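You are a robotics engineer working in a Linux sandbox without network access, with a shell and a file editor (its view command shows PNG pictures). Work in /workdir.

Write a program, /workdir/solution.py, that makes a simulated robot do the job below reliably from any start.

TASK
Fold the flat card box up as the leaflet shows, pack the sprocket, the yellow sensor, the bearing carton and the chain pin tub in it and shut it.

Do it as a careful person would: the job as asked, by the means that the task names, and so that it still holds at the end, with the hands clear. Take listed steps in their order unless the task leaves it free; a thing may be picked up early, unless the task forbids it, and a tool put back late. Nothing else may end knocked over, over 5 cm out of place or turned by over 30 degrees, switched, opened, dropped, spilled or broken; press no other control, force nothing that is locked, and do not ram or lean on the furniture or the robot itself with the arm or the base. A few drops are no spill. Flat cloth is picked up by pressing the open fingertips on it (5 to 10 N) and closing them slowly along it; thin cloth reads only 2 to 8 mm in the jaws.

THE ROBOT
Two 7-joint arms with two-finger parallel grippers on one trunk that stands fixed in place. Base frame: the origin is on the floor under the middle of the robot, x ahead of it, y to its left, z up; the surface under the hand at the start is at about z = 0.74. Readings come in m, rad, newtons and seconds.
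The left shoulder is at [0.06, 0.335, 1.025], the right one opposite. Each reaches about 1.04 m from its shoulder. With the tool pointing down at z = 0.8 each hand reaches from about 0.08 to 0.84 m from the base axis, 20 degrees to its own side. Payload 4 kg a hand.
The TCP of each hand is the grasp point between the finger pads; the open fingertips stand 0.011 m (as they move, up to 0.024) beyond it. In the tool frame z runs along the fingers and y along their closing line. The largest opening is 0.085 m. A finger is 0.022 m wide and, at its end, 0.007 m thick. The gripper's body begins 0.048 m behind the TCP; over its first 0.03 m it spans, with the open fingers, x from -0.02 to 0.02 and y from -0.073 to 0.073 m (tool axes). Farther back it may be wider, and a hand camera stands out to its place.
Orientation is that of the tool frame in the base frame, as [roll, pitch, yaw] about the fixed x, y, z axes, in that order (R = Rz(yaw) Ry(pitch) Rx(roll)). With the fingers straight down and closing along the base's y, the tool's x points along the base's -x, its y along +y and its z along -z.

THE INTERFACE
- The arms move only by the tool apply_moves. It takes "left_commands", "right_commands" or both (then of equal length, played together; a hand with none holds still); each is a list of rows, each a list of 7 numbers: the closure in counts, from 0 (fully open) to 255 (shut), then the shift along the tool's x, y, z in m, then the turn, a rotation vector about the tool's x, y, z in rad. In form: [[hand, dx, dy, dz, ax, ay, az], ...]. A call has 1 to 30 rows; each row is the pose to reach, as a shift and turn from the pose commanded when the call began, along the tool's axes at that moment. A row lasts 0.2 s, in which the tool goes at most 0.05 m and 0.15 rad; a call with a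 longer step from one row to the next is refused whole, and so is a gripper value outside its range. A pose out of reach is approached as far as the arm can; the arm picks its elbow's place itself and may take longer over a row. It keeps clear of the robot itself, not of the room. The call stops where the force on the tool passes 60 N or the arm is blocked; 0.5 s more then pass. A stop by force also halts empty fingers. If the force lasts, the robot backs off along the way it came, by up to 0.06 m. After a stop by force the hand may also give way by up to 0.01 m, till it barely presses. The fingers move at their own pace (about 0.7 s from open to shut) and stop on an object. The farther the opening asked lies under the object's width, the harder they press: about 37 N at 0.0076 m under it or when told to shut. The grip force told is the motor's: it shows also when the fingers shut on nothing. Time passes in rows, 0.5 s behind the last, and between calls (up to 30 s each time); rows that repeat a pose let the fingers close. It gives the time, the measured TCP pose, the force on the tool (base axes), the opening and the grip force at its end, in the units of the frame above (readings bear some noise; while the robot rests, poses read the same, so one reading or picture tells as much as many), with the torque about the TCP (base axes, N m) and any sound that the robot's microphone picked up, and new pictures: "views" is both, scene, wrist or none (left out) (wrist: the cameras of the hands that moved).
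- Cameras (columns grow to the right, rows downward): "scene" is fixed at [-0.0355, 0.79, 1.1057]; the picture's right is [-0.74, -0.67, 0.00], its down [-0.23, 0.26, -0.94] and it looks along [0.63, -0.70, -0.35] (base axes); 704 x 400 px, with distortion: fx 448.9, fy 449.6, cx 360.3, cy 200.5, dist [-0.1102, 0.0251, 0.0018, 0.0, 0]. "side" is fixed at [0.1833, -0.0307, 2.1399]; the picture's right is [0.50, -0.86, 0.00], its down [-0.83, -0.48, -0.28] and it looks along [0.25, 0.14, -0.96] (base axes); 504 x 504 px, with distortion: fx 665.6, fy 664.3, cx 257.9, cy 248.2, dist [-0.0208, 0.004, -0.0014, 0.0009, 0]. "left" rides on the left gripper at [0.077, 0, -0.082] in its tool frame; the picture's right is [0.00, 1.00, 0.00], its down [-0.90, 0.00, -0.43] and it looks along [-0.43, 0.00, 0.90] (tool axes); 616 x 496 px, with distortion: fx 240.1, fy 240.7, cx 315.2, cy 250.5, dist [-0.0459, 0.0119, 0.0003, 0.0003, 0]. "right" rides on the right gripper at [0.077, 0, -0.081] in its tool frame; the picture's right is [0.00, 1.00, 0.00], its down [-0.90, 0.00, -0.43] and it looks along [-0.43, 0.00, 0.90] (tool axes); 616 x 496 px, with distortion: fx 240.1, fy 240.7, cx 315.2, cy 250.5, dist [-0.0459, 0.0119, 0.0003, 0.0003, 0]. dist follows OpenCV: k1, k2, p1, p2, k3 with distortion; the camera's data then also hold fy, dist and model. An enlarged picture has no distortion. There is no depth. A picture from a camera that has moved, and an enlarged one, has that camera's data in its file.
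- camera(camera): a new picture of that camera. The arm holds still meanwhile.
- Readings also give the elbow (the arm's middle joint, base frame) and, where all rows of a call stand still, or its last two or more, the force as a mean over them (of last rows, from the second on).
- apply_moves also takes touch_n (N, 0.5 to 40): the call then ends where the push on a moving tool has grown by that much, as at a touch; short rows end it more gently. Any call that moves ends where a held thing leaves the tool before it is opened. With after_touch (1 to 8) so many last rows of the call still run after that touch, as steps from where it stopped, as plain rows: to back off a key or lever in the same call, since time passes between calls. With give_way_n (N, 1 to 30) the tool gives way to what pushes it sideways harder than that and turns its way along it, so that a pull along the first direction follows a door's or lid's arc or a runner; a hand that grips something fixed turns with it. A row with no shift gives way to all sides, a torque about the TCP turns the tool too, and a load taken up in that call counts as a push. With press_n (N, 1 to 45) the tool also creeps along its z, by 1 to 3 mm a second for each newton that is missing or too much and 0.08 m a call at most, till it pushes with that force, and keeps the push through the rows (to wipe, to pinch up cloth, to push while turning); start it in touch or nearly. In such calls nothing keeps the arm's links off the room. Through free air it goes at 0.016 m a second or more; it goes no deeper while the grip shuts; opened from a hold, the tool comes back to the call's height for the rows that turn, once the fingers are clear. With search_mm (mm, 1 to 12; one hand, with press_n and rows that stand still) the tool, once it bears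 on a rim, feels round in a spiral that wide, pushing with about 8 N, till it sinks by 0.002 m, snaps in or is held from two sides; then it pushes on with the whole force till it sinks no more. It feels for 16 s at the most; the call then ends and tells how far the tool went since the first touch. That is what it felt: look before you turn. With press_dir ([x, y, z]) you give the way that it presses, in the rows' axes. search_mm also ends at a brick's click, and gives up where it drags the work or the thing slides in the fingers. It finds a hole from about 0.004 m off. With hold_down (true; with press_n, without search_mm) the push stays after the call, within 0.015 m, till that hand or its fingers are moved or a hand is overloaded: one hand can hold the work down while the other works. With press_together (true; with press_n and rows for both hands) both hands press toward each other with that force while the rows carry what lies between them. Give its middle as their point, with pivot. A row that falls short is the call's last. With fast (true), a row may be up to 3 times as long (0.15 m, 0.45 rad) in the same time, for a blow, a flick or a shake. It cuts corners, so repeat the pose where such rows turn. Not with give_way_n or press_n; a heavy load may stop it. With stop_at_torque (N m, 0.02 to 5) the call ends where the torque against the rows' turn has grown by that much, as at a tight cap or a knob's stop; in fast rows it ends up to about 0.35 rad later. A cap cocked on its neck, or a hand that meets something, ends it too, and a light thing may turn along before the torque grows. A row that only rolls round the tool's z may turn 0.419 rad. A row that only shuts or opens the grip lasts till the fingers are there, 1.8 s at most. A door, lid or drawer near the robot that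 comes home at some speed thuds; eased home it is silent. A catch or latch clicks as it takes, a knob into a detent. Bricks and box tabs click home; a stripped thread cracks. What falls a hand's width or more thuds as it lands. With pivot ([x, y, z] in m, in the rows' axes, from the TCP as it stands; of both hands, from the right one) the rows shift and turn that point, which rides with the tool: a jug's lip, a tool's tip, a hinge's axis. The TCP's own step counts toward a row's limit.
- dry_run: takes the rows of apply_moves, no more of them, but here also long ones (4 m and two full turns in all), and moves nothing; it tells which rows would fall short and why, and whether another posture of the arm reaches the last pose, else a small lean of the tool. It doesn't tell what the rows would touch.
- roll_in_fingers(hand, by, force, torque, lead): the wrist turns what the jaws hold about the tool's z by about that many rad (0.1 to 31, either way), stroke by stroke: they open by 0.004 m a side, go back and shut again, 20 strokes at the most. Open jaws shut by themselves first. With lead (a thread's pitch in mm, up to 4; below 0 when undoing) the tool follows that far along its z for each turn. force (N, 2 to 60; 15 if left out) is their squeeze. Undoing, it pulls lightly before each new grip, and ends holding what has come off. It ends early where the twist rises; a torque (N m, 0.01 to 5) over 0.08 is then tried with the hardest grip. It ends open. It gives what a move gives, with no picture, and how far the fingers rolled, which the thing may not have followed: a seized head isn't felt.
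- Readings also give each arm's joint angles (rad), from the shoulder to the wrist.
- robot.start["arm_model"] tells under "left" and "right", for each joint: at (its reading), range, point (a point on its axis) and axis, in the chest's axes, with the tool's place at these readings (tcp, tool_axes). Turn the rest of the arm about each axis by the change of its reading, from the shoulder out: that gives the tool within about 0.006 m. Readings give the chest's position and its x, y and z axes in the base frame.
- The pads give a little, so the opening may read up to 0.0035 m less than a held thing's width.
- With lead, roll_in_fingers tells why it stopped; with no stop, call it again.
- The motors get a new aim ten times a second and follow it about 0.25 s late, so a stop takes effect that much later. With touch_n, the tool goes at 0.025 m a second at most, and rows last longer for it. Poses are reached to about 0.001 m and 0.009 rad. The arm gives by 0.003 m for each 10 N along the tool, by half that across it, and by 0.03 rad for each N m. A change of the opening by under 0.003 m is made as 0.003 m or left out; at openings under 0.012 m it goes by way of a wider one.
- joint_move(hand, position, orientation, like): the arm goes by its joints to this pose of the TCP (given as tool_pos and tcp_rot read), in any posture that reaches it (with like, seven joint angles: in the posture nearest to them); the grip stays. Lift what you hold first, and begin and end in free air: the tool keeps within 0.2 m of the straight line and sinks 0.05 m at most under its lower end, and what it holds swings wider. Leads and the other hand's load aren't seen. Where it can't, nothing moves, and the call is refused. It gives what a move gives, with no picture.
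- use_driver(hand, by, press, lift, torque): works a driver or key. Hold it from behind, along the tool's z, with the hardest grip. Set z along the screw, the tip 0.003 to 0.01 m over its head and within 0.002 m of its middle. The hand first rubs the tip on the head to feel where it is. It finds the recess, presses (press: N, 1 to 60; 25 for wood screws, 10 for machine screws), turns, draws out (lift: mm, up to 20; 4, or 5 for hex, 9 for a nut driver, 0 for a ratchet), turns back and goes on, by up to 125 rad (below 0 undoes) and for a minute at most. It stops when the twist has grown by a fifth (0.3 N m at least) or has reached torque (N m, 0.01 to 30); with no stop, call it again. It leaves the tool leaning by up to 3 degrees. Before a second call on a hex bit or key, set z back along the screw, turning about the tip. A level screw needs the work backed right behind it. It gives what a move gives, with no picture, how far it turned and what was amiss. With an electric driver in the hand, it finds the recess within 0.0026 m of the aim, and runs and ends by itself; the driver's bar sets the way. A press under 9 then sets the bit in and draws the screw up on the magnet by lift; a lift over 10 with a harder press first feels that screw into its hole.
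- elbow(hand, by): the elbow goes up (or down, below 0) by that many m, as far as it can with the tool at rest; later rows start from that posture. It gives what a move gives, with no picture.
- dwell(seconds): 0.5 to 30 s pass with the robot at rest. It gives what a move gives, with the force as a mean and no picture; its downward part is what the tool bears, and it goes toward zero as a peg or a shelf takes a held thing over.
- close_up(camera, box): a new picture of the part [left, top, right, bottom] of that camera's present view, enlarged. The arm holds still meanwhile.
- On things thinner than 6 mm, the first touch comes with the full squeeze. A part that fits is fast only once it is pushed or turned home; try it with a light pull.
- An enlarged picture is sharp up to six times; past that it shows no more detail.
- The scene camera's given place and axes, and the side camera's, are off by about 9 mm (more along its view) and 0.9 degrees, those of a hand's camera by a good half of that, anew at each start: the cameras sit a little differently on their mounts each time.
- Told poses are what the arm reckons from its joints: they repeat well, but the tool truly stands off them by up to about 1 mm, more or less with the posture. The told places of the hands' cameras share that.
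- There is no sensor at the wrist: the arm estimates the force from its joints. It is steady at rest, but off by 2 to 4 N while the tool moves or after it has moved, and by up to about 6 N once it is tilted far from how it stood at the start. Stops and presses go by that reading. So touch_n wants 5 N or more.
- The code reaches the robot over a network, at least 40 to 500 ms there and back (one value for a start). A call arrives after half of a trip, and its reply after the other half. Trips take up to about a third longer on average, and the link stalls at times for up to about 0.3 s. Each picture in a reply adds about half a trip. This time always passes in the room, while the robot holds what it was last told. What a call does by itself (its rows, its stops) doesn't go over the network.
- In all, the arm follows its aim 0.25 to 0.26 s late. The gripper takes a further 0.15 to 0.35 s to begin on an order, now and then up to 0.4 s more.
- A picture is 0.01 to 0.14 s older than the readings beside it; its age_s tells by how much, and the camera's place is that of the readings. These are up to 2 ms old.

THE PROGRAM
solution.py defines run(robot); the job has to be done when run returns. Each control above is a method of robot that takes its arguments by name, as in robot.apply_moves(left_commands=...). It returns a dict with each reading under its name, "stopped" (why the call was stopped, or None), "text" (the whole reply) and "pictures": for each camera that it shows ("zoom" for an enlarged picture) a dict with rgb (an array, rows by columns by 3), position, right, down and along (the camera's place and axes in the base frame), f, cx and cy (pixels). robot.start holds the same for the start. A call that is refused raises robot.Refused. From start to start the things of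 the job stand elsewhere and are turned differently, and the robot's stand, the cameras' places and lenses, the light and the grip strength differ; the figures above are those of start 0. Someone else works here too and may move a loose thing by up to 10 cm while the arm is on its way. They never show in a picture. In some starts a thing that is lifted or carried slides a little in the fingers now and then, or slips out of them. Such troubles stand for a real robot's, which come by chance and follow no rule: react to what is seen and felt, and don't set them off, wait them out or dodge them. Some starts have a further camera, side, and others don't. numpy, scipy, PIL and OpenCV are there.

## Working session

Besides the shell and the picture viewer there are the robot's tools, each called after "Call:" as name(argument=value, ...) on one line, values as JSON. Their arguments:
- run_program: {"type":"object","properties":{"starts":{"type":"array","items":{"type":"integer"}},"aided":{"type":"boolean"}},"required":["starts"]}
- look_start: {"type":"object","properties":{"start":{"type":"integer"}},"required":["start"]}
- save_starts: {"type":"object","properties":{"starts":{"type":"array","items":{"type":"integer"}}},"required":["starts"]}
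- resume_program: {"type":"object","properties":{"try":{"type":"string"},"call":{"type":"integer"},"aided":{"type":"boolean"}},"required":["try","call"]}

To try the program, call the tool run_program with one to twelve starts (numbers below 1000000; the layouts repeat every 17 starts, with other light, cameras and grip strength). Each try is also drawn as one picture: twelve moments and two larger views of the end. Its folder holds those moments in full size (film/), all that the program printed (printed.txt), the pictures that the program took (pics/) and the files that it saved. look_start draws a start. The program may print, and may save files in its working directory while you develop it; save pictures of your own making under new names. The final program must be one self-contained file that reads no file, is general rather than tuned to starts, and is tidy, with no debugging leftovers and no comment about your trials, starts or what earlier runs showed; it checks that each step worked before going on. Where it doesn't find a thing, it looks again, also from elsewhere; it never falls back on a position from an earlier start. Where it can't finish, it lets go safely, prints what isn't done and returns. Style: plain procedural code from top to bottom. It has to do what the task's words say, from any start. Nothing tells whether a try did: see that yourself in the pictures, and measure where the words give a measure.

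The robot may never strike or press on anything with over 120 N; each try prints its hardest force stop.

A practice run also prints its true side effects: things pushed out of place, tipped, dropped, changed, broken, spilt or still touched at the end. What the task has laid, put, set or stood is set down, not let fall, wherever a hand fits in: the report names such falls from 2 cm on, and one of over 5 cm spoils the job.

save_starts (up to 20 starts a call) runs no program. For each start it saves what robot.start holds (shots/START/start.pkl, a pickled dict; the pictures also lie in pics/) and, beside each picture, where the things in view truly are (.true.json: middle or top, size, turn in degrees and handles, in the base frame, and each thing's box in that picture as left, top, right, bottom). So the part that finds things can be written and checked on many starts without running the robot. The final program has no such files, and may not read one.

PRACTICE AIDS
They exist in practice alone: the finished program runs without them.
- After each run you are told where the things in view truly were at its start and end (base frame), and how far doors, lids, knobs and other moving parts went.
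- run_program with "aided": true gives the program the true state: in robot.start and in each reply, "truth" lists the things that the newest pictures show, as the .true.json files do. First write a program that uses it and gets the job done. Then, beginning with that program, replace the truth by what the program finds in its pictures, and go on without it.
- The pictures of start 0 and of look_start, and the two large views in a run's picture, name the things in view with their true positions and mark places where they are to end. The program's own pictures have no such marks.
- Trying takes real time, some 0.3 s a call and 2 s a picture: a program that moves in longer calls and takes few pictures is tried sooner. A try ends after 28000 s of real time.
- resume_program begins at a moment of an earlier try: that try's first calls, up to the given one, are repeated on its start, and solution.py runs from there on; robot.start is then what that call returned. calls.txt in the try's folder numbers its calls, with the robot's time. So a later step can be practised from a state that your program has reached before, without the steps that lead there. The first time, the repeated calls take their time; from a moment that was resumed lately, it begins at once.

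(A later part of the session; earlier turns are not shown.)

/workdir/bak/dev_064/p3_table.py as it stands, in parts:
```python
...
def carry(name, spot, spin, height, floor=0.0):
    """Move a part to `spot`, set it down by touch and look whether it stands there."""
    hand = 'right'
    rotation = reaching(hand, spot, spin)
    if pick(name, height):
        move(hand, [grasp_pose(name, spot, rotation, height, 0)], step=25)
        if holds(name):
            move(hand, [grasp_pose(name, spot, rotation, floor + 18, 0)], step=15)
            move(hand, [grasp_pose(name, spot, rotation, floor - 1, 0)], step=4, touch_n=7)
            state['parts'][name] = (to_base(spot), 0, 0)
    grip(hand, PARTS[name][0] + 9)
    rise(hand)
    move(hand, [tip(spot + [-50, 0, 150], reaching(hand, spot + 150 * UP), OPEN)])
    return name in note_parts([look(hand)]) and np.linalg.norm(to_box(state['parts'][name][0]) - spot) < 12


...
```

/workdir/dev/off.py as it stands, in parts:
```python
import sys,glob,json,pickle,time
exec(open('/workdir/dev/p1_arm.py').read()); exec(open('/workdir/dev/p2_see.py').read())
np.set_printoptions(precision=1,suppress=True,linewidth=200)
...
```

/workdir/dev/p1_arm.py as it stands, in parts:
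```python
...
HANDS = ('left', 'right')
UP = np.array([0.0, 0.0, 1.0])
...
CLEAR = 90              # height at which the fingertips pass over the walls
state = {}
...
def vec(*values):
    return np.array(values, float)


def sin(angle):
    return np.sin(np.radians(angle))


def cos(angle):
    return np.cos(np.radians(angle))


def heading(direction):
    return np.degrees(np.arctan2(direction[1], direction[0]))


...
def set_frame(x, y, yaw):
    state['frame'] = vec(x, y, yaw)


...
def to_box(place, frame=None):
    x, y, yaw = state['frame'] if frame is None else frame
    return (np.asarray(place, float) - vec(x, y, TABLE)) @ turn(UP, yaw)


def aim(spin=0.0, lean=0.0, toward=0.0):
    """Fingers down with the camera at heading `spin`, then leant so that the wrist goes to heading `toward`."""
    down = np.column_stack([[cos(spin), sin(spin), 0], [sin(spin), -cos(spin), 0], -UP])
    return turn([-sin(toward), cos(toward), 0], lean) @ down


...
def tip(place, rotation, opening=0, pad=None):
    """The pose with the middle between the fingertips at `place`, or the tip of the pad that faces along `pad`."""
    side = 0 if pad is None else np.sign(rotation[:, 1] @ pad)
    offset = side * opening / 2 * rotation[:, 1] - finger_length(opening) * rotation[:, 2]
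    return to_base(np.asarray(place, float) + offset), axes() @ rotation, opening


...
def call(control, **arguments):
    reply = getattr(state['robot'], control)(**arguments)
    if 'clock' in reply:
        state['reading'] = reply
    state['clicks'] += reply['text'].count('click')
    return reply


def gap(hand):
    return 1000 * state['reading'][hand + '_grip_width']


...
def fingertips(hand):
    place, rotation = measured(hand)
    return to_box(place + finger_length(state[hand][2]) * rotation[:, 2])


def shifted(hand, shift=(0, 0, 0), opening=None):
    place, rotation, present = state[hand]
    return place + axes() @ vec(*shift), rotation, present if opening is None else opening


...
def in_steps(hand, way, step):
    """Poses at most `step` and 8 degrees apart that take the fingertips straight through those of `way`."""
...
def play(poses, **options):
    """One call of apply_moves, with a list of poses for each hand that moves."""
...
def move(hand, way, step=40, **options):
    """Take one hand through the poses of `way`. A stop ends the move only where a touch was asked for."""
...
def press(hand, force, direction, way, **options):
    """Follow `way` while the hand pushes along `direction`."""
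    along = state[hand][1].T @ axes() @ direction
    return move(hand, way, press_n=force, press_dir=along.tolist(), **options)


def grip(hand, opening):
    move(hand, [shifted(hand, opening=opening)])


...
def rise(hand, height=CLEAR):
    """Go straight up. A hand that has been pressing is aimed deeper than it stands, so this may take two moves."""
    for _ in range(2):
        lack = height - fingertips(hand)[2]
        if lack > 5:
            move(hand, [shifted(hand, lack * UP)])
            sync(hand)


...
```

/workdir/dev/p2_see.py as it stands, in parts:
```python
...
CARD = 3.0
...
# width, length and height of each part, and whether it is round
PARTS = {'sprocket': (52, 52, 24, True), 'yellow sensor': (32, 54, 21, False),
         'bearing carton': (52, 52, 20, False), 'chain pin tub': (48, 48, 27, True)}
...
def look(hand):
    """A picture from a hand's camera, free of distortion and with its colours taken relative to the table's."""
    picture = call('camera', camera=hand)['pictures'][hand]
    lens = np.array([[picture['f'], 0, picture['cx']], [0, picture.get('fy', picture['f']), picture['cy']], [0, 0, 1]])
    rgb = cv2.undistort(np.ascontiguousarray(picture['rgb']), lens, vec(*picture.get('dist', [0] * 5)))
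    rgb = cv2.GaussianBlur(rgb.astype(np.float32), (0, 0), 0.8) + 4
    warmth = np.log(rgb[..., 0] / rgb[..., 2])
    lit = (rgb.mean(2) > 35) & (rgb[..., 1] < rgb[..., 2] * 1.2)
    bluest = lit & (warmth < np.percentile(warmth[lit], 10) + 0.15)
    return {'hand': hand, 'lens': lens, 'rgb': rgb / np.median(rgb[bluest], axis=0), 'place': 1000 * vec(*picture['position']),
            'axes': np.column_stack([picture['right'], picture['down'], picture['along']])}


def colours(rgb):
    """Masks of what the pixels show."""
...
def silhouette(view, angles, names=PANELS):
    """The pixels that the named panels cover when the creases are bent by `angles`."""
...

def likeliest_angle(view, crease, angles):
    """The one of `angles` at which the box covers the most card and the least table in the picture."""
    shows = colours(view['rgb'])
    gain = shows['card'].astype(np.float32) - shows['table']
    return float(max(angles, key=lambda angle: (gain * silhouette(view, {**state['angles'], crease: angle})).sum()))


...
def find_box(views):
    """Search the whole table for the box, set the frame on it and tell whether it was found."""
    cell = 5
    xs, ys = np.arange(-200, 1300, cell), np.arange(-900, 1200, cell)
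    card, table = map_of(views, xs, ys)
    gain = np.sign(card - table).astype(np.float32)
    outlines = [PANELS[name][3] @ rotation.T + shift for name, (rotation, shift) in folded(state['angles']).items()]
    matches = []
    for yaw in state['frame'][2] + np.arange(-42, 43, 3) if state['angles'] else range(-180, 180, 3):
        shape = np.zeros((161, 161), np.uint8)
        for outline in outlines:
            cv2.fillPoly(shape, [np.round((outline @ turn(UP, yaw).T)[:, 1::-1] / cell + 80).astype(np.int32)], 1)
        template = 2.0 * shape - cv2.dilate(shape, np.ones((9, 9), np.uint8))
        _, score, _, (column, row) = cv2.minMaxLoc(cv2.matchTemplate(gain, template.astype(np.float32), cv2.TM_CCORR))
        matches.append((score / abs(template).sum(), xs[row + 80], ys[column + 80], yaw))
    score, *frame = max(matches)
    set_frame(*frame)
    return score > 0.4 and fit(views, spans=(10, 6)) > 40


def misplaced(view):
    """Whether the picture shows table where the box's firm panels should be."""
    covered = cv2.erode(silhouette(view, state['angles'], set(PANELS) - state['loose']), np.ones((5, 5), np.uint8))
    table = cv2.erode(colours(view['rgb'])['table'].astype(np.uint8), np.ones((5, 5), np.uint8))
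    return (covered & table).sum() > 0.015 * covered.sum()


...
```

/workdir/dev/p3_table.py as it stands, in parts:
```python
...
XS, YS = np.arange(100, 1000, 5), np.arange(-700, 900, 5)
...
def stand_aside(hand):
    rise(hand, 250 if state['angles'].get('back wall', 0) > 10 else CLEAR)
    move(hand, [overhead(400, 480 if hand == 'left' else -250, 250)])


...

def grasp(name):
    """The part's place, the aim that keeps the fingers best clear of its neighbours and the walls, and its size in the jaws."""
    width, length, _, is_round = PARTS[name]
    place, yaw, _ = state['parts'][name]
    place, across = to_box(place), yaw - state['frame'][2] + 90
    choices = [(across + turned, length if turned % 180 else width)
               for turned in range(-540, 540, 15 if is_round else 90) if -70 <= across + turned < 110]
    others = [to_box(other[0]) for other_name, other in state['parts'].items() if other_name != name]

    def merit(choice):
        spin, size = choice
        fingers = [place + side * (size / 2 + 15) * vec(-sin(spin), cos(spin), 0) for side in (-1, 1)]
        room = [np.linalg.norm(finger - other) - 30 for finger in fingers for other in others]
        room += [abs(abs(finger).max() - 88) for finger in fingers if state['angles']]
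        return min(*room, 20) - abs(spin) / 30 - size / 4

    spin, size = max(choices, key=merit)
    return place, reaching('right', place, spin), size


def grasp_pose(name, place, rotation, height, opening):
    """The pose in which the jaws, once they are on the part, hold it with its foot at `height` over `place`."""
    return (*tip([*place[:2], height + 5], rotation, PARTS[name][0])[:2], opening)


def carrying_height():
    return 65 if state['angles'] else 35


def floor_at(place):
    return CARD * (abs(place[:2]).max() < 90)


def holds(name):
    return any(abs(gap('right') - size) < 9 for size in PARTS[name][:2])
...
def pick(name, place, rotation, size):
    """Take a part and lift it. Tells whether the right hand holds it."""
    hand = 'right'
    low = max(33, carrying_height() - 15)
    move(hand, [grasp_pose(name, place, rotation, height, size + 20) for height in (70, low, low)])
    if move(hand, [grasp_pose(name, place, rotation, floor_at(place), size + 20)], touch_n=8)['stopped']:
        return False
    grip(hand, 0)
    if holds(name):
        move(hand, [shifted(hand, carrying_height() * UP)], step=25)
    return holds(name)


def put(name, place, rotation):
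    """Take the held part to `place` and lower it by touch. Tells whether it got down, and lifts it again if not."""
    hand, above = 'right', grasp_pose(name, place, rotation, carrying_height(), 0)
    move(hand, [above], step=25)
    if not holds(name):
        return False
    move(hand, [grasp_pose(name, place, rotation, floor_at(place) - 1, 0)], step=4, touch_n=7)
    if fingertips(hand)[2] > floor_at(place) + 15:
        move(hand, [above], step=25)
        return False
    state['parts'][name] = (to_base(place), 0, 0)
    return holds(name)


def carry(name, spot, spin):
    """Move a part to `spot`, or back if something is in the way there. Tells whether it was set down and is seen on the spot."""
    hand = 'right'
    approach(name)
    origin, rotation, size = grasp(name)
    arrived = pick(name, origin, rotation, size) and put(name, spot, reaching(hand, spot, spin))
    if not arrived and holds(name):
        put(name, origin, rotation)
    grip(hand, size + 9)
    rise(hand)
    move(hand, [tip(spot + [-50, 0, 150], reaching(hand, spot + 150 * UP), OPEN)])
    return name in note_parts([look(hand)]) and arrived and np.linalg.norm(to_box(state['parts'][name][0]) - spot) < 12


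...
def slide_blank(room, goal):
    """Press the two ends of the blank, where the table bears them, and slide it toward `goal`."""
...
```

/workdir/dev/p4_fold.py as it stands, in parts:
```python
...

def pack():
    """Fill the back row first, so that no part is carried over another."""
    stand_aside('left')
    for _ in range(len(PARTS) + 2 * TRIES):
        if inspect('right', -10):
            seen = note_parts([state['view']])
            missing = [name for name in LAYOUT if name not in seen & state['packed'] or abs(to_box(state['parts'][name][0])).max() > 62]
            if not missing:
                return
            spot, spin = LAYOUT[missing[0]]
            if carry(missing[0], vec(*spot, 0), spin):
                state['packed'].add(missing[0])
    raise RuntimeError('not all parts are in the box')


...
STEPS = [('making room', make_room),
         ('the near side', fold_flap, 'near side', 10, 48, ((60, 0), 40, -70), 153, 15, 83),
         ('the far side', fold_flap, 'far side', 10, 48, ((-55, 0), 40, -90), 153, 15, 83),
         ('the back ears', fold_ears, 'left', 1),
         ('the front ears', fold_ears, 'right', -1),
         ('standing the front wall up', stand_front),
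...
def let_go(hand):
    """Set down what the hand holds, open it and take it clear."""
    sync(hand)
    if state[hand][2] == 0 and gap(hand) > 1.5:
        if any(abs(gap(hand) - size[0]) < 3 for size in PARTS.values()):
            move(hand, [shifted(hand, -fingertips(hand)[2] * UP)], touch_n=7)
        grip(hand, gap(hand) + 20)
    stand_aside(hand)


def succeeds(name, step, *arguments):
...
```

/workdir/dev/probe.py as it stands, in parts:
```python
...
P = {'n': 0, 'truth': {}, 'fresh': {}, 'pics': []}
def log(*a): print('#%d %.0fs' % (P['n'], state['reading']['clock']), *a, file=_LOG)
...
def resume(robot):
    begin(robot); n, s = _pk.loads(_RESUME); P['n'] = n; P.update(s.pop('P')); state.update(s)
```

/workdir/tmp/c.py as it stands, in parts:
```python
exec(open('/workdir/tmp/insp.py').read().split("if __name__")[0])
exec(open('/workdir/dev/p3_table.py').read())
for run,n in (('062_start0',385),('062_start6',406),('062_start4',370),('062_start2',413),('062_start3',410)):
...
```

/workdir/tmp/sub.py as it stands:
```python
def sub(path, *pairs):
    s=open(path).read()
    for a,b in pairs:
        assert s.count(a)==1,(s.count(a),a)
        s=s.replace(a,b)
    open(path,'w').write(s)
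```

```bash
cd /workdir && ./lg | grep -v moved | cut -c1-130
```

```text
== runs/067_start116
#300 684s inspect r ok [460.9 180.2 0.3] err[2 1] y0.7 true: FW=89.4 WT=84.3 IW=94.8 BW=33.2 lid=-1.7 tuck=64.2 NS=88.9 NFE=89.6 N
#306 694s pick sprocket True w52.4 g44 vis err [2 0] tilt 0
#310 700s DROPPED sprocket (array([-19.9, -9.1, 15 ]), 0)
#311 702s put sprocket False z66.2
#315 706s carry sprocket False to [422 218] off [18 -48] vis err [-1 -1] tilt 0
#317 708s inspect r ok [460.8 180.1 0.4] err[2 1] y0.6 true: FW=94.5
#323 718s pick sprocket True w52.4 g43 vis err [-4 -1] tilt 0
#325 723s put sprocket True z4.7
#329 727s carry sprocket True to [422 218] off [2 3] vis err [-1 -1] tilt 0
#331 729s inspect r ok [461.3 180 0.4] err[2 1] y0.6 true: FFE=89.6
#337 738s pick yellow sensor True w32.0 g44 vis err [-5 -1] tilt 0
#341 745s DROPPED yellow sensor (array([15.3, -62.1, 13 ]), 0)
#342 747s put yellow sensor False z68.6
#346 750s carry yellow sensor False to [501 222] off [-32 -105] vis err [-7 -1] tilt 0
#348 752s inspect r ok [460.8 180.1 0.4] err[2 1] y0.6 true:
#353 761s pick yellow sensor False w63.2 g43 vis err [-1 -1] tilt 0
#357 766s carry yellow sensor False to [501 222] off [-36 -106] vis err [-7 -1] tilt 0
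#359 768s inspect r ok [461 180.4 0.4] err[2 1] y0.6 true:
#364 777s pick yellow sensor False w63.2 g43 vis err [0 -2] tilt 0
#368 782s carry yellow sensor False to [501 223] off [-42 -107] vis err [-7 -1] tilt 0
#370 784s inspect r ok [460.9 180.2 0.3] err[2 1] y0.7 true:
#376 794s pick yellow sensor True w62.9 g44 vis err [-1 -2] tilt 0
#378 800s STOP 16 (right hand): touch
#378 800s put yellow sensor True z13.0
#382 804s carry yellow sensor True to [501 222] off [1 5] vis err [-1 7] tilt 0
#384 806s inspect r ok [461 180.2 0.4] err[2 1] y0.6 true: FBE=88.1
#390 816s pick bearing carton True w52.0 g43 vis err [0 0] tilt 0
#394 824s DROPPED bearing carton (array([-55.3, -53.8, 13 ]), 0)
#395 825s put bearing carton False z66.0
#399 831s carry bearing carton False to [427 144] off [-24 -18] vis err [-3 0] tilt 0
#401 832s inspect r ok [461 180.2 0.5] err[2 1] y0.5 true:
#407 848s pick bearing carton True w54.7 g43 vis err [-1 0] tilt 0
#409 853s put bearing carton True z6.3
#413 858s carry bearing carton True to [427 144] off [2 1] vis err [0 0] tilt 0
#428 876s survey [491.4 198.6 0.8] {'cha': [567, -128], 'spr': [455, 237], 'yel': [530, 245], 'bea': [430, 145]}
#428 876s inspect r LOST [491.4 198.6 0.8] err[2 -1] y0.2 true: BW=32.5 NS=89.9
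#430 879s inspect r ok [491.1 197.7 0.8] err[2 0] y0.2 true:
#436 893s pick bearing carton True w54.7 g44 vis err [0 -3] tilt 1
#438 898s put bearing carton True z5.2
#442 904s carry bearing carton True to [458 161] off [1 4] vis err [-1 0] tilt 0
#457 924s survey [520.9 216.4 0.4] {'cha': [568, -128], 'spr': [485, 256], 'yel': [561, 264], 'bea': [461, 164]}
#457 924s inspect r LOST [520.9 216.4 0.4] err[1 0] y-0.4 true:
#459 927s inspect r ok [521.8 215.4 0.4] err[0 1] y-0.4 true:
#465 941s pick bearing carton True w54.7 g44 vis err [-2 -4] tilt 1
#467 946s put bearing carton True z5.3
#471 952s carry bearing carton True to [488 179] off [2 4] vis err [0 -1] tilt 0
#490 981s survey [550.1 352.5 0.2] {'cha': [567, -128], 'spr': [515, 277], 'yel': [565, 261], 'bea': [490, 183]}
#490 981s inspect r LOST [550.1 352.5 0.2] err[3 -118] y0.8 true:
#491 985s says: right hand out of reach, approached as far as the arm can: row 13 (row 13: joint 4 at its end (1 is at the shoulde
#491 985s inspect RAISED the right hand could not finish a move (out of reach)
#493 987s says: right hand out of reach, approached as far as the arm can: row 1 (row 1: joint 4 at its end (1 is at the shoulder)
Trouble with packing the parts: the right hand could not finish a move (out of reach).
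Trouble with clearing: the right hand could not finish a move (out of reach).
```

```bash
cd /workdir && python3 - <<'E'
import sys; sys.path.insert(0,'tmp')
from sub import sub
sub('dev/p1_arm.py',("            move(hand, [shifted(hand, lack * UP)])\n","            play({hand: in_steps(hand, [shifted(hand, lack * UP)], 40)})\n"))
sub('dev/p2_see.py',("'yellow sensor': (32, 54, 21, False)","'yellow sensor': (32, 62, 21, False)"),
('''def likeliest_angle(view, crease, angles):
    """The one of `angles` at which the box covers the most card and the least table in the picture."""
    shows = colours(view['rgb'])
    gain = shows['card'].astype(np.float32) - shows['table']
    return float(max(angles, key=lambda angle: (gain * silhouette(view, {**state['angles'], crease: angle})).sum()))
''','''def overlap(view, angles):
    """How much more card than table the box covers in a picture when the creases are bent by `angles`."""
    covered = silhouette(view, angles) > 0
    return int(view['shows']['card'][covered].sum()) - int(view['shows']['table'][covered].sum())


def likeliest_angle(view, crease, angles):
    return float(max(angles, key=lambda angle: overlap(view, {**state['angles'], crease: angle})))
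'''),
('''    return {'hand': hand, 'lens': lens, 'rgb': rgb / np.median(rgb[bluest], axis=0), 'place': 1000 * vec(*picture['position']),
''','''    rgb /= np.median(rgb[bluest], axis=0)
    return {'hand': hand, 'lens': lens, 'rgb': rgb, 'shows': colours(rgb), 'place': 1000 * vec(*picture['position']),
'''),
("cv2.erode(colours(view['rgb'])['table'].astype","cv2.erode(view['shows']['table'].astype"),
('''    score, *frame = max(matches)
    set_frame(*frame)
    return score > 0.4''','''    score, x, y, yaw = max(matches)

    def fitness(frame):
        set_frame(*frame)
        return sum(overlap(view, state['angles']) for view in views)

    set_frame(*max(((x - shift * sin(yaw), y + shift * cos(yaw), yaw) for shift in range(-160, 161, 5)), key=fitness))
    return score > 0.4'''))
sub('dev/p4_fold.py',("any(abs(gap(hand) - size[0]) < 3 for size in PARTS.values())","any(abs(gap(hand) - side) < 3 for size in PARTS.values() for side in size[:2])"))
E
cat tmp/insp.py | head -40
cat > dev/r1.py <<'E'
def run(robot):
    resume(robot)
    P['truth'] = {'x': 1}
    def w(tag):
        call('camera', camera='scene'); call('camera', camera='right'); T = P['truth']
        log(tag, [(n, to_box(1000 * vec(*T[n]['centre'])), T[n]['yaw'], T[n]['tilt']) for n in ('bearing carton', 'flat card box') if n in T], fingertips('right'), state['reading']['right_force'])
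    w('start')
    name = 'bearing carton'; hand = 'right'
    place = to_box(state['parts'][name][0])
    rot = aim()
    move(hand, [tip(place + CLEAR * UP, rot), tip(place + 55 * UP, rot)] + [tip(place + 55 * UP, rot)] * 3)
    move(hand, [tip(place + 15 * UP, rot)], step=4, touch_n=6); w('touch')
    press(hand, 8, -UP, [shifted(hand)] * 4 + [shifted(hand, (3 * k, 3 * k, 0)) for k in range(1, 9)]); w('dragged')
    rise(hand); w('up')
E
./mk 067_start116 401
```

```text
# insp.py run call [creases...] : redo an inspect offline
exec(open('/workdir/dev/off.py').read())
def states(run):
    f=open(f'/workdir/runs/{run}/states.pkl','rb'); out={}
    try:
        while True: n,s=pickle.load(f); out[n]=s
    except EOFError: return out
if __name__=='__main__':
    run=sys.argv[1]; V=load_run('/workdir/runs/'+run); ST=states(run); ims=[]
    for n in sys.argv[2].split(','):
        v=[v for v in V if v['meta']['n']==int(n)][0]; reset(); state.update(ST[int(n)-1]); creases=sys.argv[3:]
        state['loose']|=set(creases); print({k:round(a) for k,a in state['angles'].items()})
        for spans in ((8,4),(4,3)):
            for c in creases: state['angles'][c]=likeliest_angle(v,c,range(0,112,4))
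            k=fit([v],sorted(state['loose']),spans)
        print(k,misplaced(v),state['frame'],{k:round(a) for k,a in state['angles'].items()})
        ims.append(cv2.resize(overlay(v)[:760],None,fx=0.65,fy=0.65,interpolation=cv2.INTER_AREA))
    cv2.imwrite('/workdir/tmp/m.png',np.hstack(ims))
ok
```

Call:
resume_program(try="067_start116", call=401, aided=true)

```text
start 116: the program ran to its end; ended at 842 s after 13 calls; force stops 0; side effects: spare eye was dropped, not set down; spare bearing was dropped, not set down; yellow sensor was let fall 8 cm into its place; bearing carton was let fall 6 cm into its place; picture: runs/068_start116/film.png
truly, at the start (base frame, m): flat card box middle [0.411, 0.2, 0.741], turned 4.0 degrees; sprocket middle [0.308, -0.051, 0.752], turned 47.0 degrees; flat card box inside top [0.411, 0.202, 0.743], turned 4.0 degrees; yellow sensor middle [0.362, -0.174, 0.75], turned -94.0 degrees; bearing carton middle [0.497, -0.209, 0.75], turned -131.0 degrees; chain pin tub middle [0.416, -0.085, 0.753], turned -90.0 degrees; flat card box right side middle [0.526, 0.208, 0.741], turned to 0.0 degrees (shut 90.0, open 0.0); flat card box right back ear middle [0.518, 0.323, 0.741], turned to 0.0 degrees (shut 90.0, open 0.0); flat card box inner wall middle [0.423, 0.031, 0.741], turned to 0.0 degrees (shut 90.0, open 0.0); flat card box back wall middle [0.403, 0.316, 0.741], turned to -0.0 degrees (shut 90.0, open 0.0); leaflet middle [0.734, 0.201, 0.873], turned -89.0 degrees; flat card box wall top middle [0.421, 0.058, 0.741], turned to -0.0 degrees (shut 90.0, open 0.0); flat card box right front ear middle [0.534, 0.091, 0.741], turned to -0.0 degrees (shut 90.0, open 0.0); flat card box front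 wall middle [0.419, 0.085, 0.741], turned to -0.0 degrees (shut 90.0, open 0.0); flat card box right lid wing middle [0.5, 0.437, 0.741], turned to 0.0 degrees (shut 90.0, open 0.0); flat card box lid middle [0.395, 0.426, 0.741], turned to 0.0 degrees (shut 90.0, open 0.0)
truly, at the end (base frame, m): flat card box middle [0.478, 0.198, 0.741], turned 2.0 degrees; sprocket middle [0.439, 0.237, 0.755], turned 141.0 degrees; flat card box inside top [0.478, 0.2, 0.743], turned 2.0 degrees; yellow sensor middle [0.491, 0.249, 0.759], turned 102.0 degrees; bearing carton middle [0.42, 0.142, 0.753], turned -1.0 degrees; flat card box wall top middle [0.481, 0.11, 0.79], turned to 84.2 degrees (shut 90.0, open 0.0); flat card box left front ear middle [0.418, 0.108, 0.766], turned to 89.6 degrees (shut 90.0, open 0.0); flat card box inner wall middle [0.481, 0.114, 0.767], turned to 94.9 degrees (shut 90.0, open 0.0); flat card box left side middle [0.387, 0.196, 0.766], turned to 88.9 degrees (shut 90.0, open 0.0); flat card box front wall middle [0.481, 0.107, 0.766], turned to 89.4 degrees (shut 90.0, open 0.0); flat card box lid flap middle [0.471, 0.477, 0.876], turned to 64.2 degrees (shut 90.0, open 0.0); flat card box left back ear middle [0.411, 0.285, 0.766], turned to 89.2 degrees (shut 90.0, open 0.0); flat card box right side middle [0.57, 0.201, 0.766], turned to 88.9 degrees (shut 90.0, open 0.0); flat card box left lid wing middle [0.386, 0.395, 0.83], turned to 89.6 degrees (shut 90.0, open 0.0); flat card box back wall middle [0.475, 0.31, 0.755], turned to 32.6 degrees (shut 90.0, open 0.0); flat card box right back ear middle [0.541, 0.29, 0.766], turned to 87.3 degrees (shut 90.0, open 0.0)
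truly, parts that move: flat card box right side turns from 90 (shut) to 0 (open) degrees: 0 at the start, 0 to 88.9 on the way, 88.9 at the end; flat card box right back ear turns from 90 (shut) to 0 (open) degrees: 0 at the start, 0 to 90.2 on the way, 87.3 at the end; flat card box inner wall turns from 90 (shut) to 0 (open) degrees: 0 at the start, 0 to 94.9 on the way, 94.9 at the end; flat card box back wall turns from 90 (shut) to 0 (open) degrees: -0 at the start, -0 to 34.4 on the way, 32.6 at the end; flat card box wall top turns from 90 (shut) to 0 (open) degrees: -0 at the start, -0 to 84.3 on the way, 84.2 at the end; flat card box right front ear turns from 90 (shut) to 0 (open) degrees: -0 at the start, -0 to -0 on the way, -0 at the end; flat card box front wall turns from 90 (shut) to 0 (open) degrees: -0 at the start, -0 to 89.4 on the way, 89.4 at the end; flat card box right lid wing turns from 90 (shut) to 0 (open) degrees: 0 at the start, 0 to 94.5 on the way, 94.4 at the end
```

```bash
cd /workdir && ./lg | grep -v moved | cut -c1-230
```

```text
== runs/068_start116
#403 832s start [('bearing carton', array([-57.5, -53.7, 13 ]), -2, 0), ('flat card box', array([2 , 0.8, 1 ]), 1, 0)] [-45.1 -10.6 205.3] [-0.5, 0.3, -0.6]
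#405 836s STOP 10 (right hand): touch
#407 836s touch [('bearing carton', array([-57.5, -53.7, 13 ]), -2, 0), ('flat card box', array([2 , 0.8, 1 ]), 1, 0)] [-55.9 -54.6 22.6] [0.6, 1.2, -0.5]
#410 840s dragged [('bearing carton', array([-41.3, -37.8, 13 ]), -1, 0), ('flat card box', array([17.2, 17.6, 1 ]), 2, 0)] [-32.9 -30.7 22.6] [-3.1, -1.9, 8.7]
#414 842s up [('bearing carton', array([-41.3, -37.8, 13 ]), -1, 0), ('flat card box', array([17.2, 17.6, 1 ]), 2, 0)] [-31.9 -30.9 90.3] [0.9, 0.8, -1.9]
```

```bash
cd /workdir && python3 - <<'E'
import sys; sys.path.insert(0,'tmp')
from sub import sub
sub('dev/p3_table.py',
("        room += [abs(abs(finger).max() - 88) for finger in fingers if state['angles']]\n",
 "        room += [(88 - abs(finger).max()) * (1 if in_box(place) else -1) for finger in fingers if state['angles']]\n"),
('''def floor_at(place):
    return CARD * (abs(place[:2]).max() < 90)


''',''),
('''def grasp(name):''','''def in_box(place):
    return abs(place[:2]).max() < 88


def grasp(name):'''),
("grasp_pose(name, place, rotation, floor_at(place), size + 20)","grasp_pose(name, place, rotation, CARD * in_box(place), size + 20)"),
('''    hand, above = 'right', grasp_pose(name, place, rotation, carrying_height(), 0)
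    move(hand, [above], step=25)
''','''    hand, floor = 'right', CARD * in_box(place)
    entry, above = (grasp_pose(name, (place[0], v), rotation, carrying_height(), 0) for v in (-130, place[1]))
    move(hand, [entry, above] if in_box(place) and not in_box(fingertips(hand)) else [above], step=25)
'''),
("rotation, floor_at(place) - 1, 0)","rotation, floor - 1, 0)"),
("> floor_at(place) + 15","> floor + 15"),
("    grip(hand, size + 9)\n","    grip(hand, max(size, gap(hand)) + 9)\n"))
sub('dev/p4_fold.py',
('''def pack():''','''def is_packed(name):
    """Whether a part is in the box, set down there or slipped into a corner where the fingers cannot get round it."""
    offset = abs(to_box(state['parts'][name][0])[:2])
    return offset.max() < 62 and (name in state['packed'] or offset.min() > 68 - PARTS[name][0] / 2)


def pack():'''),
("if name not in seen & state['packed'] or abs(to_box(state['parts'][name][0])).max() > 62]","if name not in seen or not is_packed(name)]"))
E
cat > dev/r1.py <<'E'
def run(robot):
    resume(robot)
    P['truth'] = {'x': 1}
    drops = {'sprocket': (-39, -75), 'yellow sensor': (40, -64), 'bearing carton': (-34, -100), 'chain pin tub': (40, -84)}
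    _put = put
    def put2(name, place, rotation):
        if name in drops:
            move('right', [grasp_pose(name, vec(*drops.pop(name), 0), rotation, 65, 0)], step=25)
            move('right', [shifted('right', opening=PARTS[name][0] + 12)] * 3); grip('right', 0)
            call('camera', camera='scene'); call('camera', camera='right'); t = P['truth'].get(name); log('DROPPED', name, t and (to_box(1000 * vec(*t['centre'])), t['tilt']))
        return _put(name, place, rotation)
    globals()['put'] = put2
    for step in STEPS[-2:]:
        for _ in range(2):
            if succeeds(*step): break
            for hand in sorted(HANDS, key=gap, reverse=True): succeeds('clearing', let_go, hand)
        else: break
E
./mk 064_start116 295
```

```text
ok
```

Call:
resume_program(try="064_start116", call=295, aided=true)

```text
start 116: the program ran to its end; ended at 765 s after 67 calls; force stops 0; side effects: spare sprocket was dropped, not set down; sprocket was let fall 5 cm into its place; picture: runs/069_start116/film.png
truly, at the start (base frame, m): flat card box middle [0.411, 0.2, 0.741], turned 4.0 degrees; sprocket middle [0.308, -0.051, 0.752], turned 47.0 degrees; flat card box inside top [0.411, 0.202, 0.743], turned 4.0 degrees; yellow sensor middle [0.362, -0.174, 0.75], turned -94.0 degrees; bearing carton middle [0.497, -0.209, 0.75], turned -131.0 degrees; chain pin tub middle [0.416, -0.085, 0.753], turned -90.0 degrees; flat card box right side middle [0.526, 0.208, 0.741], turned to 0.0 degrees (shut 90.0, open 0.0); flat card box right back ear middle [0.518, 0.323, 0.741], turned to 0.0 degrees (shut 90.0, open 0.0); flat card box inner wall middle [0.423, 0.031, 0.741], turned to 0.0 degrees (shut 90.0, open 0.0); flat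 card box back wall middle [0.403, 0.316, 0.741], turned to -0.0 degrees (shut 90.0, open 0.0); leaflet middle [0.734, 0.201, 0.873], turned -89.0 degrees; flat card box wall top middle [0.421, 0.058, 0.741], turned to -0.0 degrees (shut 90.0, open 0.0); flat card box right front ear middle [0.534, 0.091, 0.741], turned to -0.0 degrees (shut 90.0, open 0.0); flat card box front wall middle [0.419, 0.085, 0.741], turned to -0.0 degrees (shut 90.0, open 0.0); flat card box right lid wing middle [0.5, 0.437, 0.741], turned to 0.0 degrees (shut 90.0, open 0.0); flat card box lid middle [0.395, 0.426, 0.741], turned to 0.0 degrees (shut 90.0, open 0.0)
truly, at the end (base frame, m): flat card box middle [0.463, 0.181, 0.741], turned 0.0 degrees; sprocket middle [0.422, 0.121, 0.769], turned -180.0 degrees; flat card box inside top [0.463, 0.183, 0.743], turned 0.0 degrees; yellow sensor middle [0.362, -0.174, 0.75], turned -94.0 degrees; bearing carton middle [0.497, -0.209, 0.75], turned -131.0 degrees; chain pin tub middle [0.569, -0.13, 0.753], turned -86.0 degrees; flat card box lid flap middle [0.461, 0.458, 0.878], turned to 64.2 degrees (shut 90.0, open 0.0); flat card box left lid wing middle [0.375, 0.379, 0.831], turned to 89.6 degrees (shut 90.0, open 0.0); flat card box lid middle [0.462, 0.387, 0.813], turned to -1.6 degrees (shut 90.0, open 0.0); flat card box right lid wing middle [0.547, 0.38, 0.831], turned to 94.5 degrees (shut 90.0, open 0.0); flat card box back wall middle [0.462, 0.293, 0.755], turned to 33.4 degrees (shut 90.0, open 0.0); flat card box left back ear middle [0.397, 0.27, 0.766], turned to 89.2 degrees (shut 90.0, open 0.0); flat card box right back ear middle [0.527, 0.27, 0.766], turned to 90.2 degrees (shut 90.0, open 0.0); flat card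 box left side middle [0.371, 0.181, 0.766], turned to 88.9 degrees (shut 90.0, open 0.0); flat card box wall top middle [0.464, 0.093, 0.79], turned to 84.3 degrees (shut 90.0, open 0.0); flat card box right side middle [0.555, 0.182, 0.766], turned to 88.9 degrees (shut 90.0, open 0.0)
truly, parts that move: flat card box right side turns from 90 (shut) to 0 (open) degrees: 0 at the start, 0 to 88.9 on the way, 88.9 at the end; flat card box right back ear turns from 90 (shut) to 0 (open) degrees: 0 at the start, 0 to 90.2 on the way, 90.2 at the end; flat card box inner wall turns from 90 (shut) to 0 (open) degrees: 0 at the start, 0 to 94.8 on the way, 94.8 at the end; flat card box back wall turns from 90 (shut) to 0 (open) degrees: -0 at the start, -0 to 34.4 on the way, 33.4 at the end; flat card box wall top turns from 90 (shut) to 0 (open) degrees: -0 at the start, -0 to 84.3 on the way, 84.3 at the end; flat card box right front ear turns from 90 (shut) to 0 (open) degrees: -0 at the start, -0 to -0 on the way, -0 at the end; flat card box front wall turns from 90 (shut) to 0 (open) degrees: -0 at the start, -0 to 89.4 on the way, 89.4 at the end; flat card box right lid wing turns from 90 (shut) to 0 (open) degrees: 0 at the start, 0 to 94.5 on the way, 94.5 at the end
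Trouble with packing the parts: the box or a part cannot be found.
Trouble with packing the parts: the box or a part cannot be found.
```

```bash
cd /workdir && ./lg | grep -v "moved\|inspect r ok" | cut -c1-130
```

```text
== runs/069_start116
#306 695s pick sprocket True w52.4 g44 vis err [2 0] tilt 0
#311 701s DROPPED sprocket (array([-39.2, -59.2, 29 ]), 90)
#312 703s put sprocket False z66.3
#316 707s carry sprocket False to [422 218] off [-156 -348] vis err [-155 -251] tilt 90
#336 731s survey RAISED the box or a part cannot be found
#336 731s carry RAISED the box or a part cannot be found
#359 761s survey RAISED the box or a part cannot be found
#359 761s carry RAISED the box or a part cannot be found
Trouble with packing the parts: the box or a part cannot be found.
Trouble with packing the parts: the box or a part cannot be found.
```

```bash
cd /workdir && cat > dev/r1.py <<'E'
def run(robot):
    resume(robot)
    P['truth'] = {'x': 1}
    state['angles'].update({name: 90 for name in state['loose']}); state['loose'].clear()
    state['room'] = np.full((len(XS), len(YS)), 200.0); state['room'][XS < 290] = 0; state['room'][XS > 690] = 0; state['room'][:, YS < -330] = 0
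    state['goal'] = vec(455, 175, 0)
    def shove(d):
        f = state['frame'].copy(); stand_aside('left'); stand_aside('right')
        slide_blank(state['room'], f + d); set_frame(*f); log('SHOVED', d)
    drops = {'yellow sensor': (40, -62), 'bearing carton': (-34, -125), 'chain pin tub': (40, -55)}
    _put = put
    def put2(name, place, rotation):
        if name in drops and in_box(place):
            move('right', [grasp_pose(name, vec(*drops.pop(name), 0), rotation, 65, 0)], step=25)
            move('right', [shifted('right', opening=PARTS[name][0] + 12)] * 3); grip('right', 0)
            call('camera', camera='scene'); call('camera', camera='right'); t = P['truth'].get(name); log('DROPPED', name, t and (to_box(1000 * vec(*t['centre'])), t['tilt']))
        return _put(name, place, rotation)
    globals()['put'] = put2
    for k, step in enumerate(STEPS):
        if k < 7: continue
        if k == 7: shove(vec(-50, 70, 14))
        if k == 10: shove(vec(50, -50, -12))
        for _ in range(2):
            if succeeds(*step): break
            for hand in sorted(HANDS, key=gap, reverse=True): succeeds('clearing', let_go, hand)
        else: break
E
./mk 064_start116 201
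```

```text
ok
```

Call:
resume_program(try="064_start116", call=201, aided=true)

```text
start 116: the program ran to its end; ended at 1103 s after 378 calls; force stops 0; side effects: chain pin tub was let fall 4 cm into its place; picture: runs/070_start116/film.png
truly, at the start (base frame, m): flat card box middle [0.411, 0.2, 0.741], turned 4.0 degrees; sprocket middle [0.308, -0.051, 0.752], turned 47.0 degrees; flat card box inside top [0.411, 0.202, 0.743], turned 4.0 degrees; yellow sensor middle [0.362, -0.174, 0.75], turned -94.0 degrees; bearing carton middle [0.497, -0.209, 0.75], turned -131.0 degrees; chain pin tub middle [0.416, -0.085, 0.753], turned -90.0 degrees; flat card box right side middle [0.526, 0.208, 0.741], turned to 0.0 degrees (shut 90.0, open 0.0); flat card box right back ear middle [0.518, 0.323, 0.741], turned to 0.0 degrees (shut 90.0, open 0.0); flat card box inner wall middle [0.423, 0.031, 0.741], turned to 0.0 degrees (shut 90.0, open 0.0); flat card box back wall middle [0.403, 0.316, 0.741], turned to -0.0 degrees (shut 90.0, open 0.0); leaflet middle [0.734, 0.201, 0.873], turned -89.0 degrees; flat card box wall top middle [0.421, 0.058, 0.741], turned to -0.0 degrees (shut 90.0, open 0.0); flat card box right front ear middle [0.534, 0.091, 0.741], turned to -0.0 degrees (shut 90.0, open 0.0); flat card box front wall middle [0.419, 0.085, 0.741], turned to -0.0 degrees (shut 90.0, open 0.0); flat card box right lid wing middle [0.5, 0.437, 0.741], turned to 0.0 degrees (shut 90.0, open 0.0); flat card box lid middle [0.395, 0.426, 0.741], turned to 0.0 degrees (shut 90.0, open 0.0)
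truly, at the end (base frame, m): flat card box middle [0.464, 0.173, 0.741], turned -3.0 degrees; sprocket middle [0.422, 0.212, 0.755], turned 94.0 degrees; flat card box inside top [0.464, 0.175, 0.743], turned -3.0 degrees; yellow sensor middle [0.507, 0.213, 0.753], turned -93.0 degrees; flat card box left back ear middle [0.403, 0.265, 0.766], turned to 89.5 degrees (shut 90.0, open 0.0); flat card box back wall middle [0.468, 0.266, 0.766], turned to 87.3 degrees (shut 90.0, open 0.0); flat card box right back ear middle [0.533, 0.259, 0.766], turned to 89.5 degrees (shut 90.0, open 0.0); flat card box lid middle [0.464, 0.18, 0.79], turned to 92.2 degrees (shut 90.0, open 0.0); flat card box left lid wing middle [0.377, 0.181, 0.771], turned to 89.2 degrees (shut 90.0, open 0.0); flat card box left side middle [0.372, 0.178, 0.766], turned to 89.2 degrees (shut 90.0, open 0.0); flat card box wall top middle [0.459, 0.085, 0.79], turned to 83.8 degrees (shut 90.0, open 0.0); flat card box front wall middle [0.459, 0.082, 0.766], turned to 89.4 degrees (shut 90.0, open 0.0); flat card box right lid wing middle [0.55, 0.173, 0.771], turned to 91.4 degrees (shut 90.0, open 0.0); flat card box inner wall middle [0.46, 0.089, 0.767], turned to 95.3 degrees (shut 90.0, open 0.0); flat card box lid flap middle [0.46, 0.093, 0.771], turned to 87.3 degrees (shut 90.0, open 0.0); flat card box right side middle [0.555, 0.169, 0.766], turned to 89.2 degrees (shut 90.0, open 0.0)
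truly, parts that move: flat card box right side turns from 90 (shut) to 0 (open) degrees: 0 at the start, 0 to 89.2 on the way, 89.2 at the end; flat card box right back ear turns from 90 (shut) to 0 (open) degrees: 0 at the start, 0 to 90.4 on the way, 89.5 at the end; flat card box inner wall turns from 90 (shut) to 0 (open) degrees: 0 at the start, 0 to 95.3 on the way, 95.3 at the end; flat card box back wall turns from 90 (shut) to 0 (open) degrees: -0 at the start, -0.4 to 87.3 on the way, 87.3 at the end; flat card box wall top turns from 90 (shut) to 0 (open) degrees: -0 at the start, -0 to 86.3 on the way, 83.8 at the end; flat card box right front ear turns from 90 (shut) to 0 (open) degrees: -0 at the start, -0 to 89.6 on the way, 89.6 at the end; flat card box front wall turns from 90 (shut) to 0 (open) degrees: -0 at the start, -0 to 89.8 on the way, 89.4 at the end; flat card box right lid wing turns from 90 (shut) to 0 (open) degrees: 0 at the start, 0 to 153.8 on the way, 91.4 at the end
```

```bash
cd /workdir && ./lg | grep -v "moved\|held\| tip " | cut -c1-110
```

```text
== runs/070_start116
#212 463s SHOVED [-50 70 14]
#215 469s STOP 2 (right hand): touch
#230 492s survey [408.3 230.3 5.8] {'cha': [567, -128], 'spr': [266, -130], 'yel': [360, -173], 'bea': [498, -
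#230 492s inspect l LOST [408.3 230.3 5.8] NW~32.0 err[1 0] y0.2 true: FW=89.4 WT=84.7 IW=94.4 NS=89.0 NFE=89.
#241 510s inspect r ok [447.4 187.6 2.3] err[2 1] y0.7 true:
#251 523s inspect r ok [453.7 180.2 1 ] err[1 1] y0.0 true:
#258 533s inspect l ok [454.7 187.9 1.1] NW~-0.7 err[3 -2] y-0.1 true:
#266 551s inspect l ok [464.2 188.5 1.2] NW~15.7 err[4 -3] y0.8 true: NW=15.7
#273 577s inspect l ok [463.7 188.8 1.2] NW~91.2 err[3 -3] y0.8 true: NW=92.9
#281 587s inspect l ok [460.3 188.9 2 ] FW~3.1 err[4 -3] y0.0 true:
#289 605s inspect l ok [461.9 190.5 2.5] FW~18.5 err[1 -2] y-0.5 true: FW=22.2
#296 631s inspect l ok [462.9 191.1 2.6] FW~89.3 err[1 -3] y-0.6 true: FW=91.9
#304 642s inspect l ok [464.7 191.5 2.7] tuck~-2.9 err[1 -4] y-0.7 true:
#312 656s inspect l ok [465.9 192 2.8] tuck~-2.8 err[0 -3] y-0.8 true:
#319 674s inspect l ok [465.5 192.3 2.7] tuck~-2.8 err[0 -3] y-0.7 true:
#327 689s inspect l ok [465.6 192.2 2.7] tuck~-2.8 err[0 -3] y-0.7 true:
#334 707s inspect l ok [465.5 192.6 2.7] tuck~-3.6 err[0 -4] y-0.7 true:
#342 721s inspect l ok [466 191.8 2.7] tuck~13.6 err[0 -3] y-0.7 true: tuck=21.2
#349 739s inspect l ok [466.2 191.4 2.7] tuck~65.5 err[1 -1] y-0.7 true: tuck=67.4
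#362 764s SHOVED [50 -50 -12]
#382 794s survey [511 147.7 -4.1] {'cha': [567, -129], 'spr': [267, -130], 'yel': [359, -174], 'bea': [498, -2
#382 794s inspect l LOST [511 147.7 -4.1] err[2 -1] y0.1 true:
#392 810s inspect r ok [469 167.9 -2.4] err[2 1] y0.4 true:
#404 826s inspect r ok [459.4 173.3 -1.2] err[2 1] y0.2 true:
#410 835s inspect l ok [460 177.9 -1.1] err[4 -1] y0.1 true:
#420 863s inspect l ok [462.1 181.7 -0.8] BW~33.4 err[4 -1] y0.8 true: BW=33.3
#425 869s inspect r ok [460.8 176.7 -1.4] err[2 0] y0.4 true: BW=32.5 lid=-1.1
#431 880s pick sprocket True w52.4 g43 vis err [2 0] tilt 0
#433 888s put sprocket True z6.2
#437 892s carry sprocket True to [423 216] off [-4 -1] vis err [-1 0] tilt 0
#439 893s inspect r ok [460.8 176.3 -1.4] err[2 1] y0.4 true:
#445 903s pick yellow sensor True w32.0 g44 vis err [-4 1] tilt 0
#446 906s STOP 10 (right hand): left; 
#451 911s DROPPED yellow sensor (array([-8.7, -173.6, 10 ]), 0)
#452 913s put yellow sensor False z69.1
#456 916s carry yellow sensor False to [502 217] off [-50 -213] vis err [-1 2] tilt 0
#458 918s inspect r ok [460.8 176.4 -1.3] err[2 1] y0.3 true:
#464 927s pick yellow sensor True w32.0 g44 vis err [-4 0] tilt 0
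#466 933s put yellow sensor True z10.2
#470 937s carry yellow sensor True to [502 217] off [-3 2] vis err [-6 1] tilt 0
#472 938s inspect r ok [460.7 176.2 -1.4] err[2 1] y0.4 true:
#478 949s pick bearing carton True w52.4 g43 vis err [-1 1] tilt 0
#483 956s DROPPED bearing carton (array([-33.7, -124.1, 10 ]), 0)
#484 958s put bearing carton False z66.7
#488 964s carry bearing carton False to [426 141] off [0 -90] vis err [-1 -2] tilt 0
#490 965s inspect r ok [461.1 176.2 -1.3] err[2 1] y0.3 true:
#496 975s pick bearing carton True w54.7 g43 vis err [1 -6] tilt 0
#498 981s put bearing carton True z4.2
#502 986s carry bearing carton True to [426 141] off [-2 7] vis err [-2 0] tilt 0
#504 987s inspect r ok [460.7 176.3 -1.3] err[2 1] y0.3 true:
#510 997s pick chain pin tub True w47.6 g44 vis err [-4 0] tilt 0
#515 1003s DROPPED chain pin tub (array([42.5, -51.4, 16 ]), 0)
#516 1004s put chain pin tub False z66.1
#520 1008s carry chain pin tub False to [500 141] off [0 -18] vis err [-2 -1] tilt 0
#522 1009s inspect r ok [460.3 176.6 -1.2] err[3 0] y0.2 true:
#530 1020s STOP 1 (right hand): touch
#530 1020s pick chain pin tub False w68.0 g0 vis err [-3 -5] tilt 0
#534 1024s carry chain pin tub False to [500 142] off [2 -21] vis err [-1 -1] tilt 0
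#536 1026s inspect r ok [461.2 175 -1.9] err[2 1] y-0.1 true: WT=83.9 IW=95.2
#546 1040s pick chain pin tub True w46.9 g44 vis err [-1 -2] tilt 0
#548 1045s put chain pin tub True z4.8
#552 1049s carry chain pin tub True to [500 140] off [-1 3] vis err [-3 0] tilt 0
#554 1050s inspect r ok [461.6 172.6 -2.9] err[2 0] y-0.1 true:
#556 1052s inspect r ok [461.6 172.5 -3.3] err[2 1] y0.3 true:
#577 1099s inspect l ok [463 173.7 -2.8] err[1 -1] y-0.2 true: BW=87.3 FBE=89.5
```

```bash
cd /workdir && grep -n "moved" runs/070_start116/log.txt | tail -8 | cut -c1-120; sed -n 546,553p runs/070_start116/calls.txt; cat > dev/r1.py <<'E'
def run(robot):
    resume(robot)
    P['truth'] = {'x': 1}
    def w(tag):
        call('camera', camera='right'); T = P['truth']
        log(tag, [(n[:5], to_box(1000 * vec(*T[n]['centre'])), T[n]['tilt']) for n in ('chain pin tub', 'bearing carton', 'flat card box') if n in T and P['fresh'][n] == P['n']], fingertips('right'), state['reading']['right_force'], gap('right'), heading(state['right'][1][:, 0]))
    w('start')
    grip('right', 57); w('open')
    for k in range(4):
        move('right', [shifted('right', 15 * UP)]); w('up')
E
./mk 070_start116 548
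```

```text
71:#497 977s    moved bearing carton [ 2. 94. -1.] since #496
72:#498 981s    moved bearing carton [  0.   1. -61.] since #497
76:#510 997s    moved chain pin tub [ 0.  0. 65.] since #509
78:#511 1000s    moved chain pin tub [-67. 254.   1.] since #510
79:#512 1001s    moved chain pin tub [  0.   0. -63.] since #511
88:#546 1040s    moved chain pin tub [ 0.  0. 64.] since #545
90:#547 1041s    moved chain pin tub [ 1. 23. -3.] since #546
91:#548 1045s    moved chain pin tub [  0.   0. -61.] since #547
546 1039.7 s apply_moves
547 1040.8 s apply_moves
548 1044.6 s apply_moves
549 1045.8 s apply_moves
550 1047.1 s apply_moves
551 1048.9 s apply_moves
552 1049.0 s camera
553 1050.0 s apply_moves
ok
```

Call:
resume_program(try="070_start116", call=548, aided=true)

```text
start 116: the program ran to its end; ended at 1053 s after 11 calls; force stops 0; side effects: none; picture: runs/071_start116/film.png
truly, at the start (base frame, m): flat card box middle [0.411, 0.2, 0.741], turned 4.0 degrees; sprocket middle [0.308, -0.051, 0.752], turned 47.0 degrees; flat card box inside top [0.411, 0.202, 0.743], turned 4.0 degrees; yellow sensor middle [0.362, -0.174, 0.75], turned -94.0 degrees; bearing carton middle [0.497, -0.209, 0.75], turned -131.0 degrees; chain pin tub middle [0.416, -0.085, 0.753], turned -90.0 degrees; flat card box right side middle [0.526, 0.208, 0.741], turned to 0.0 degrees (shut 90.0, open 0.0); flat card box right back ear middle [0.518, 0.323, 0.741], turned to 0.0 degrees (shut 90.0, open 0.0); flat card box inner wall middle [0.423, 0.031, 0.741], turned to 0.0 degrees (shut 90.0, open 0.0); flat card box back wall middle [0.403, 0.316, 0.741], turned to -0.0 degrees (shut 90.0, open 0.0); leaflet middle [0.734, 0.201, 0.873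], turned -89.0 degrees; flat card box wall top middle [0.421, 0.058, 0.741], turned to -0.0 degrees (shut 90.0, open 0.0); flat card box right front ear middle [0.534, 0.091, 0.741], turned to -0.0 degrees (shut 90.0, open 0.0); flat card box front wall middle [0.419, 0.085, 0.741], turned to -0.0 degrees (shut 90.0, open 0.0); flat card box right lid wing middle [0.5, 0.437, 0.741], turned to 0.0 degrees (shut 90.0, open 0.0); flat card box lid middle [0.395, 0.426, 0.741], turned to 0.0 degrees (shut 90.0, open 0.0)
truly, at the end (base frame, m): flat card box middle [0.458, 0.256, 0.741], turned -45.0 degrees; sprocket middle [0.418, 0.303, 0.755], turned 66.0 degrees; flat card box inside top [0.459, 0.257, 0.743], turned -45.0 degrees; yellow sensor middle [0.498, 0.194, 0.774], turned -145.0 degrees; bearing carton middle [0.497, -0.209, 0.75], turned -131.0 degrees; chain pin tub middle [0.556, -0.135, 0.753], turned -59.0 degrees; flat card box right side middle [0.522, 0.191, 0.766], turned to 89.6 degrees (shut 90.0, open 0.0); flat card box right back ear middle [0.566, 0.272, 0.766], turned to 89.8 degrees (shut 90.0, open 0.0); flat card box right front ear middle [0.439, 0.149, 0.766], turned to 89.6 degrees (shut 90.0, open 0.0); flat card box wall top middle [0.395, 0.194, 0.79], turned to 83.6 degrees (shut 90.0, open 0.0); flat card box inner wall middle [0.397, 0.196, 0.767], turned to 95.5 degrees (shut 90.0, open 0.0); flat card box back wall middle [0.536, 0.333, 0.757], turned to 38.4 degrees (shut 90.0, open 0.0); flat card box front wall middle [0.392, 0.191, 0.766], turned to 89.4 degrees (shut 90.0, open 0.0); flat card box right lid wing middle [0.653, 0.327, 0.841], turned to 91.3 degrees (shut 90.0, open 0.0); flat card box left back ear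 middle [0.476, 0.365, 0.766], turned to 87.8 degrees (shut 90.0, open 0.0); leaflet middle [0.734, 0.201, 0.873], turned -89.0 degrees
truly, parts that move: flat card box right side turns from 90 (shut) to 0 (open) degrees: 0 at the start, 0 to 90.7 on the way, 89.6 at the end; flat card box right back ear turns from 90 (shut) to 0 (open) degrees: 0 at the start, 0 to 90.4 on the way, 89.8 at the end; flat card box inner wall turns from 90 (shut) to 0 (open) degrees: 0 at the start, 0 to 95.5 on the way, 95.5 at the end; flat card box back wall turns from 90 (shut) to 0 (open) degrees: -0 at the start, -0.2 to 79.7 on the way, 38.4 at the end; flat card box wall top turns from 90 (shut) to 0 (open) degrees: -0 at the start, -0 to 84.7 on the way, 83.6 at the end; flat card box right front ear turns from 90 (shut) to 0 (open) degrees: -0 at the start, -0 to 89.6 on the way, 89.6 at the end; flat card box front wall turns from 90 (shut) to 0 (open) degrees: -0 at the start, -0 to 89.4 on the way, 89.4 at the end; flat card box right lid wing turns from 90 (shut) to 0 (open) degrees: 0 at the start, 0 to 153.8 on the way, 91.3 at the end
```

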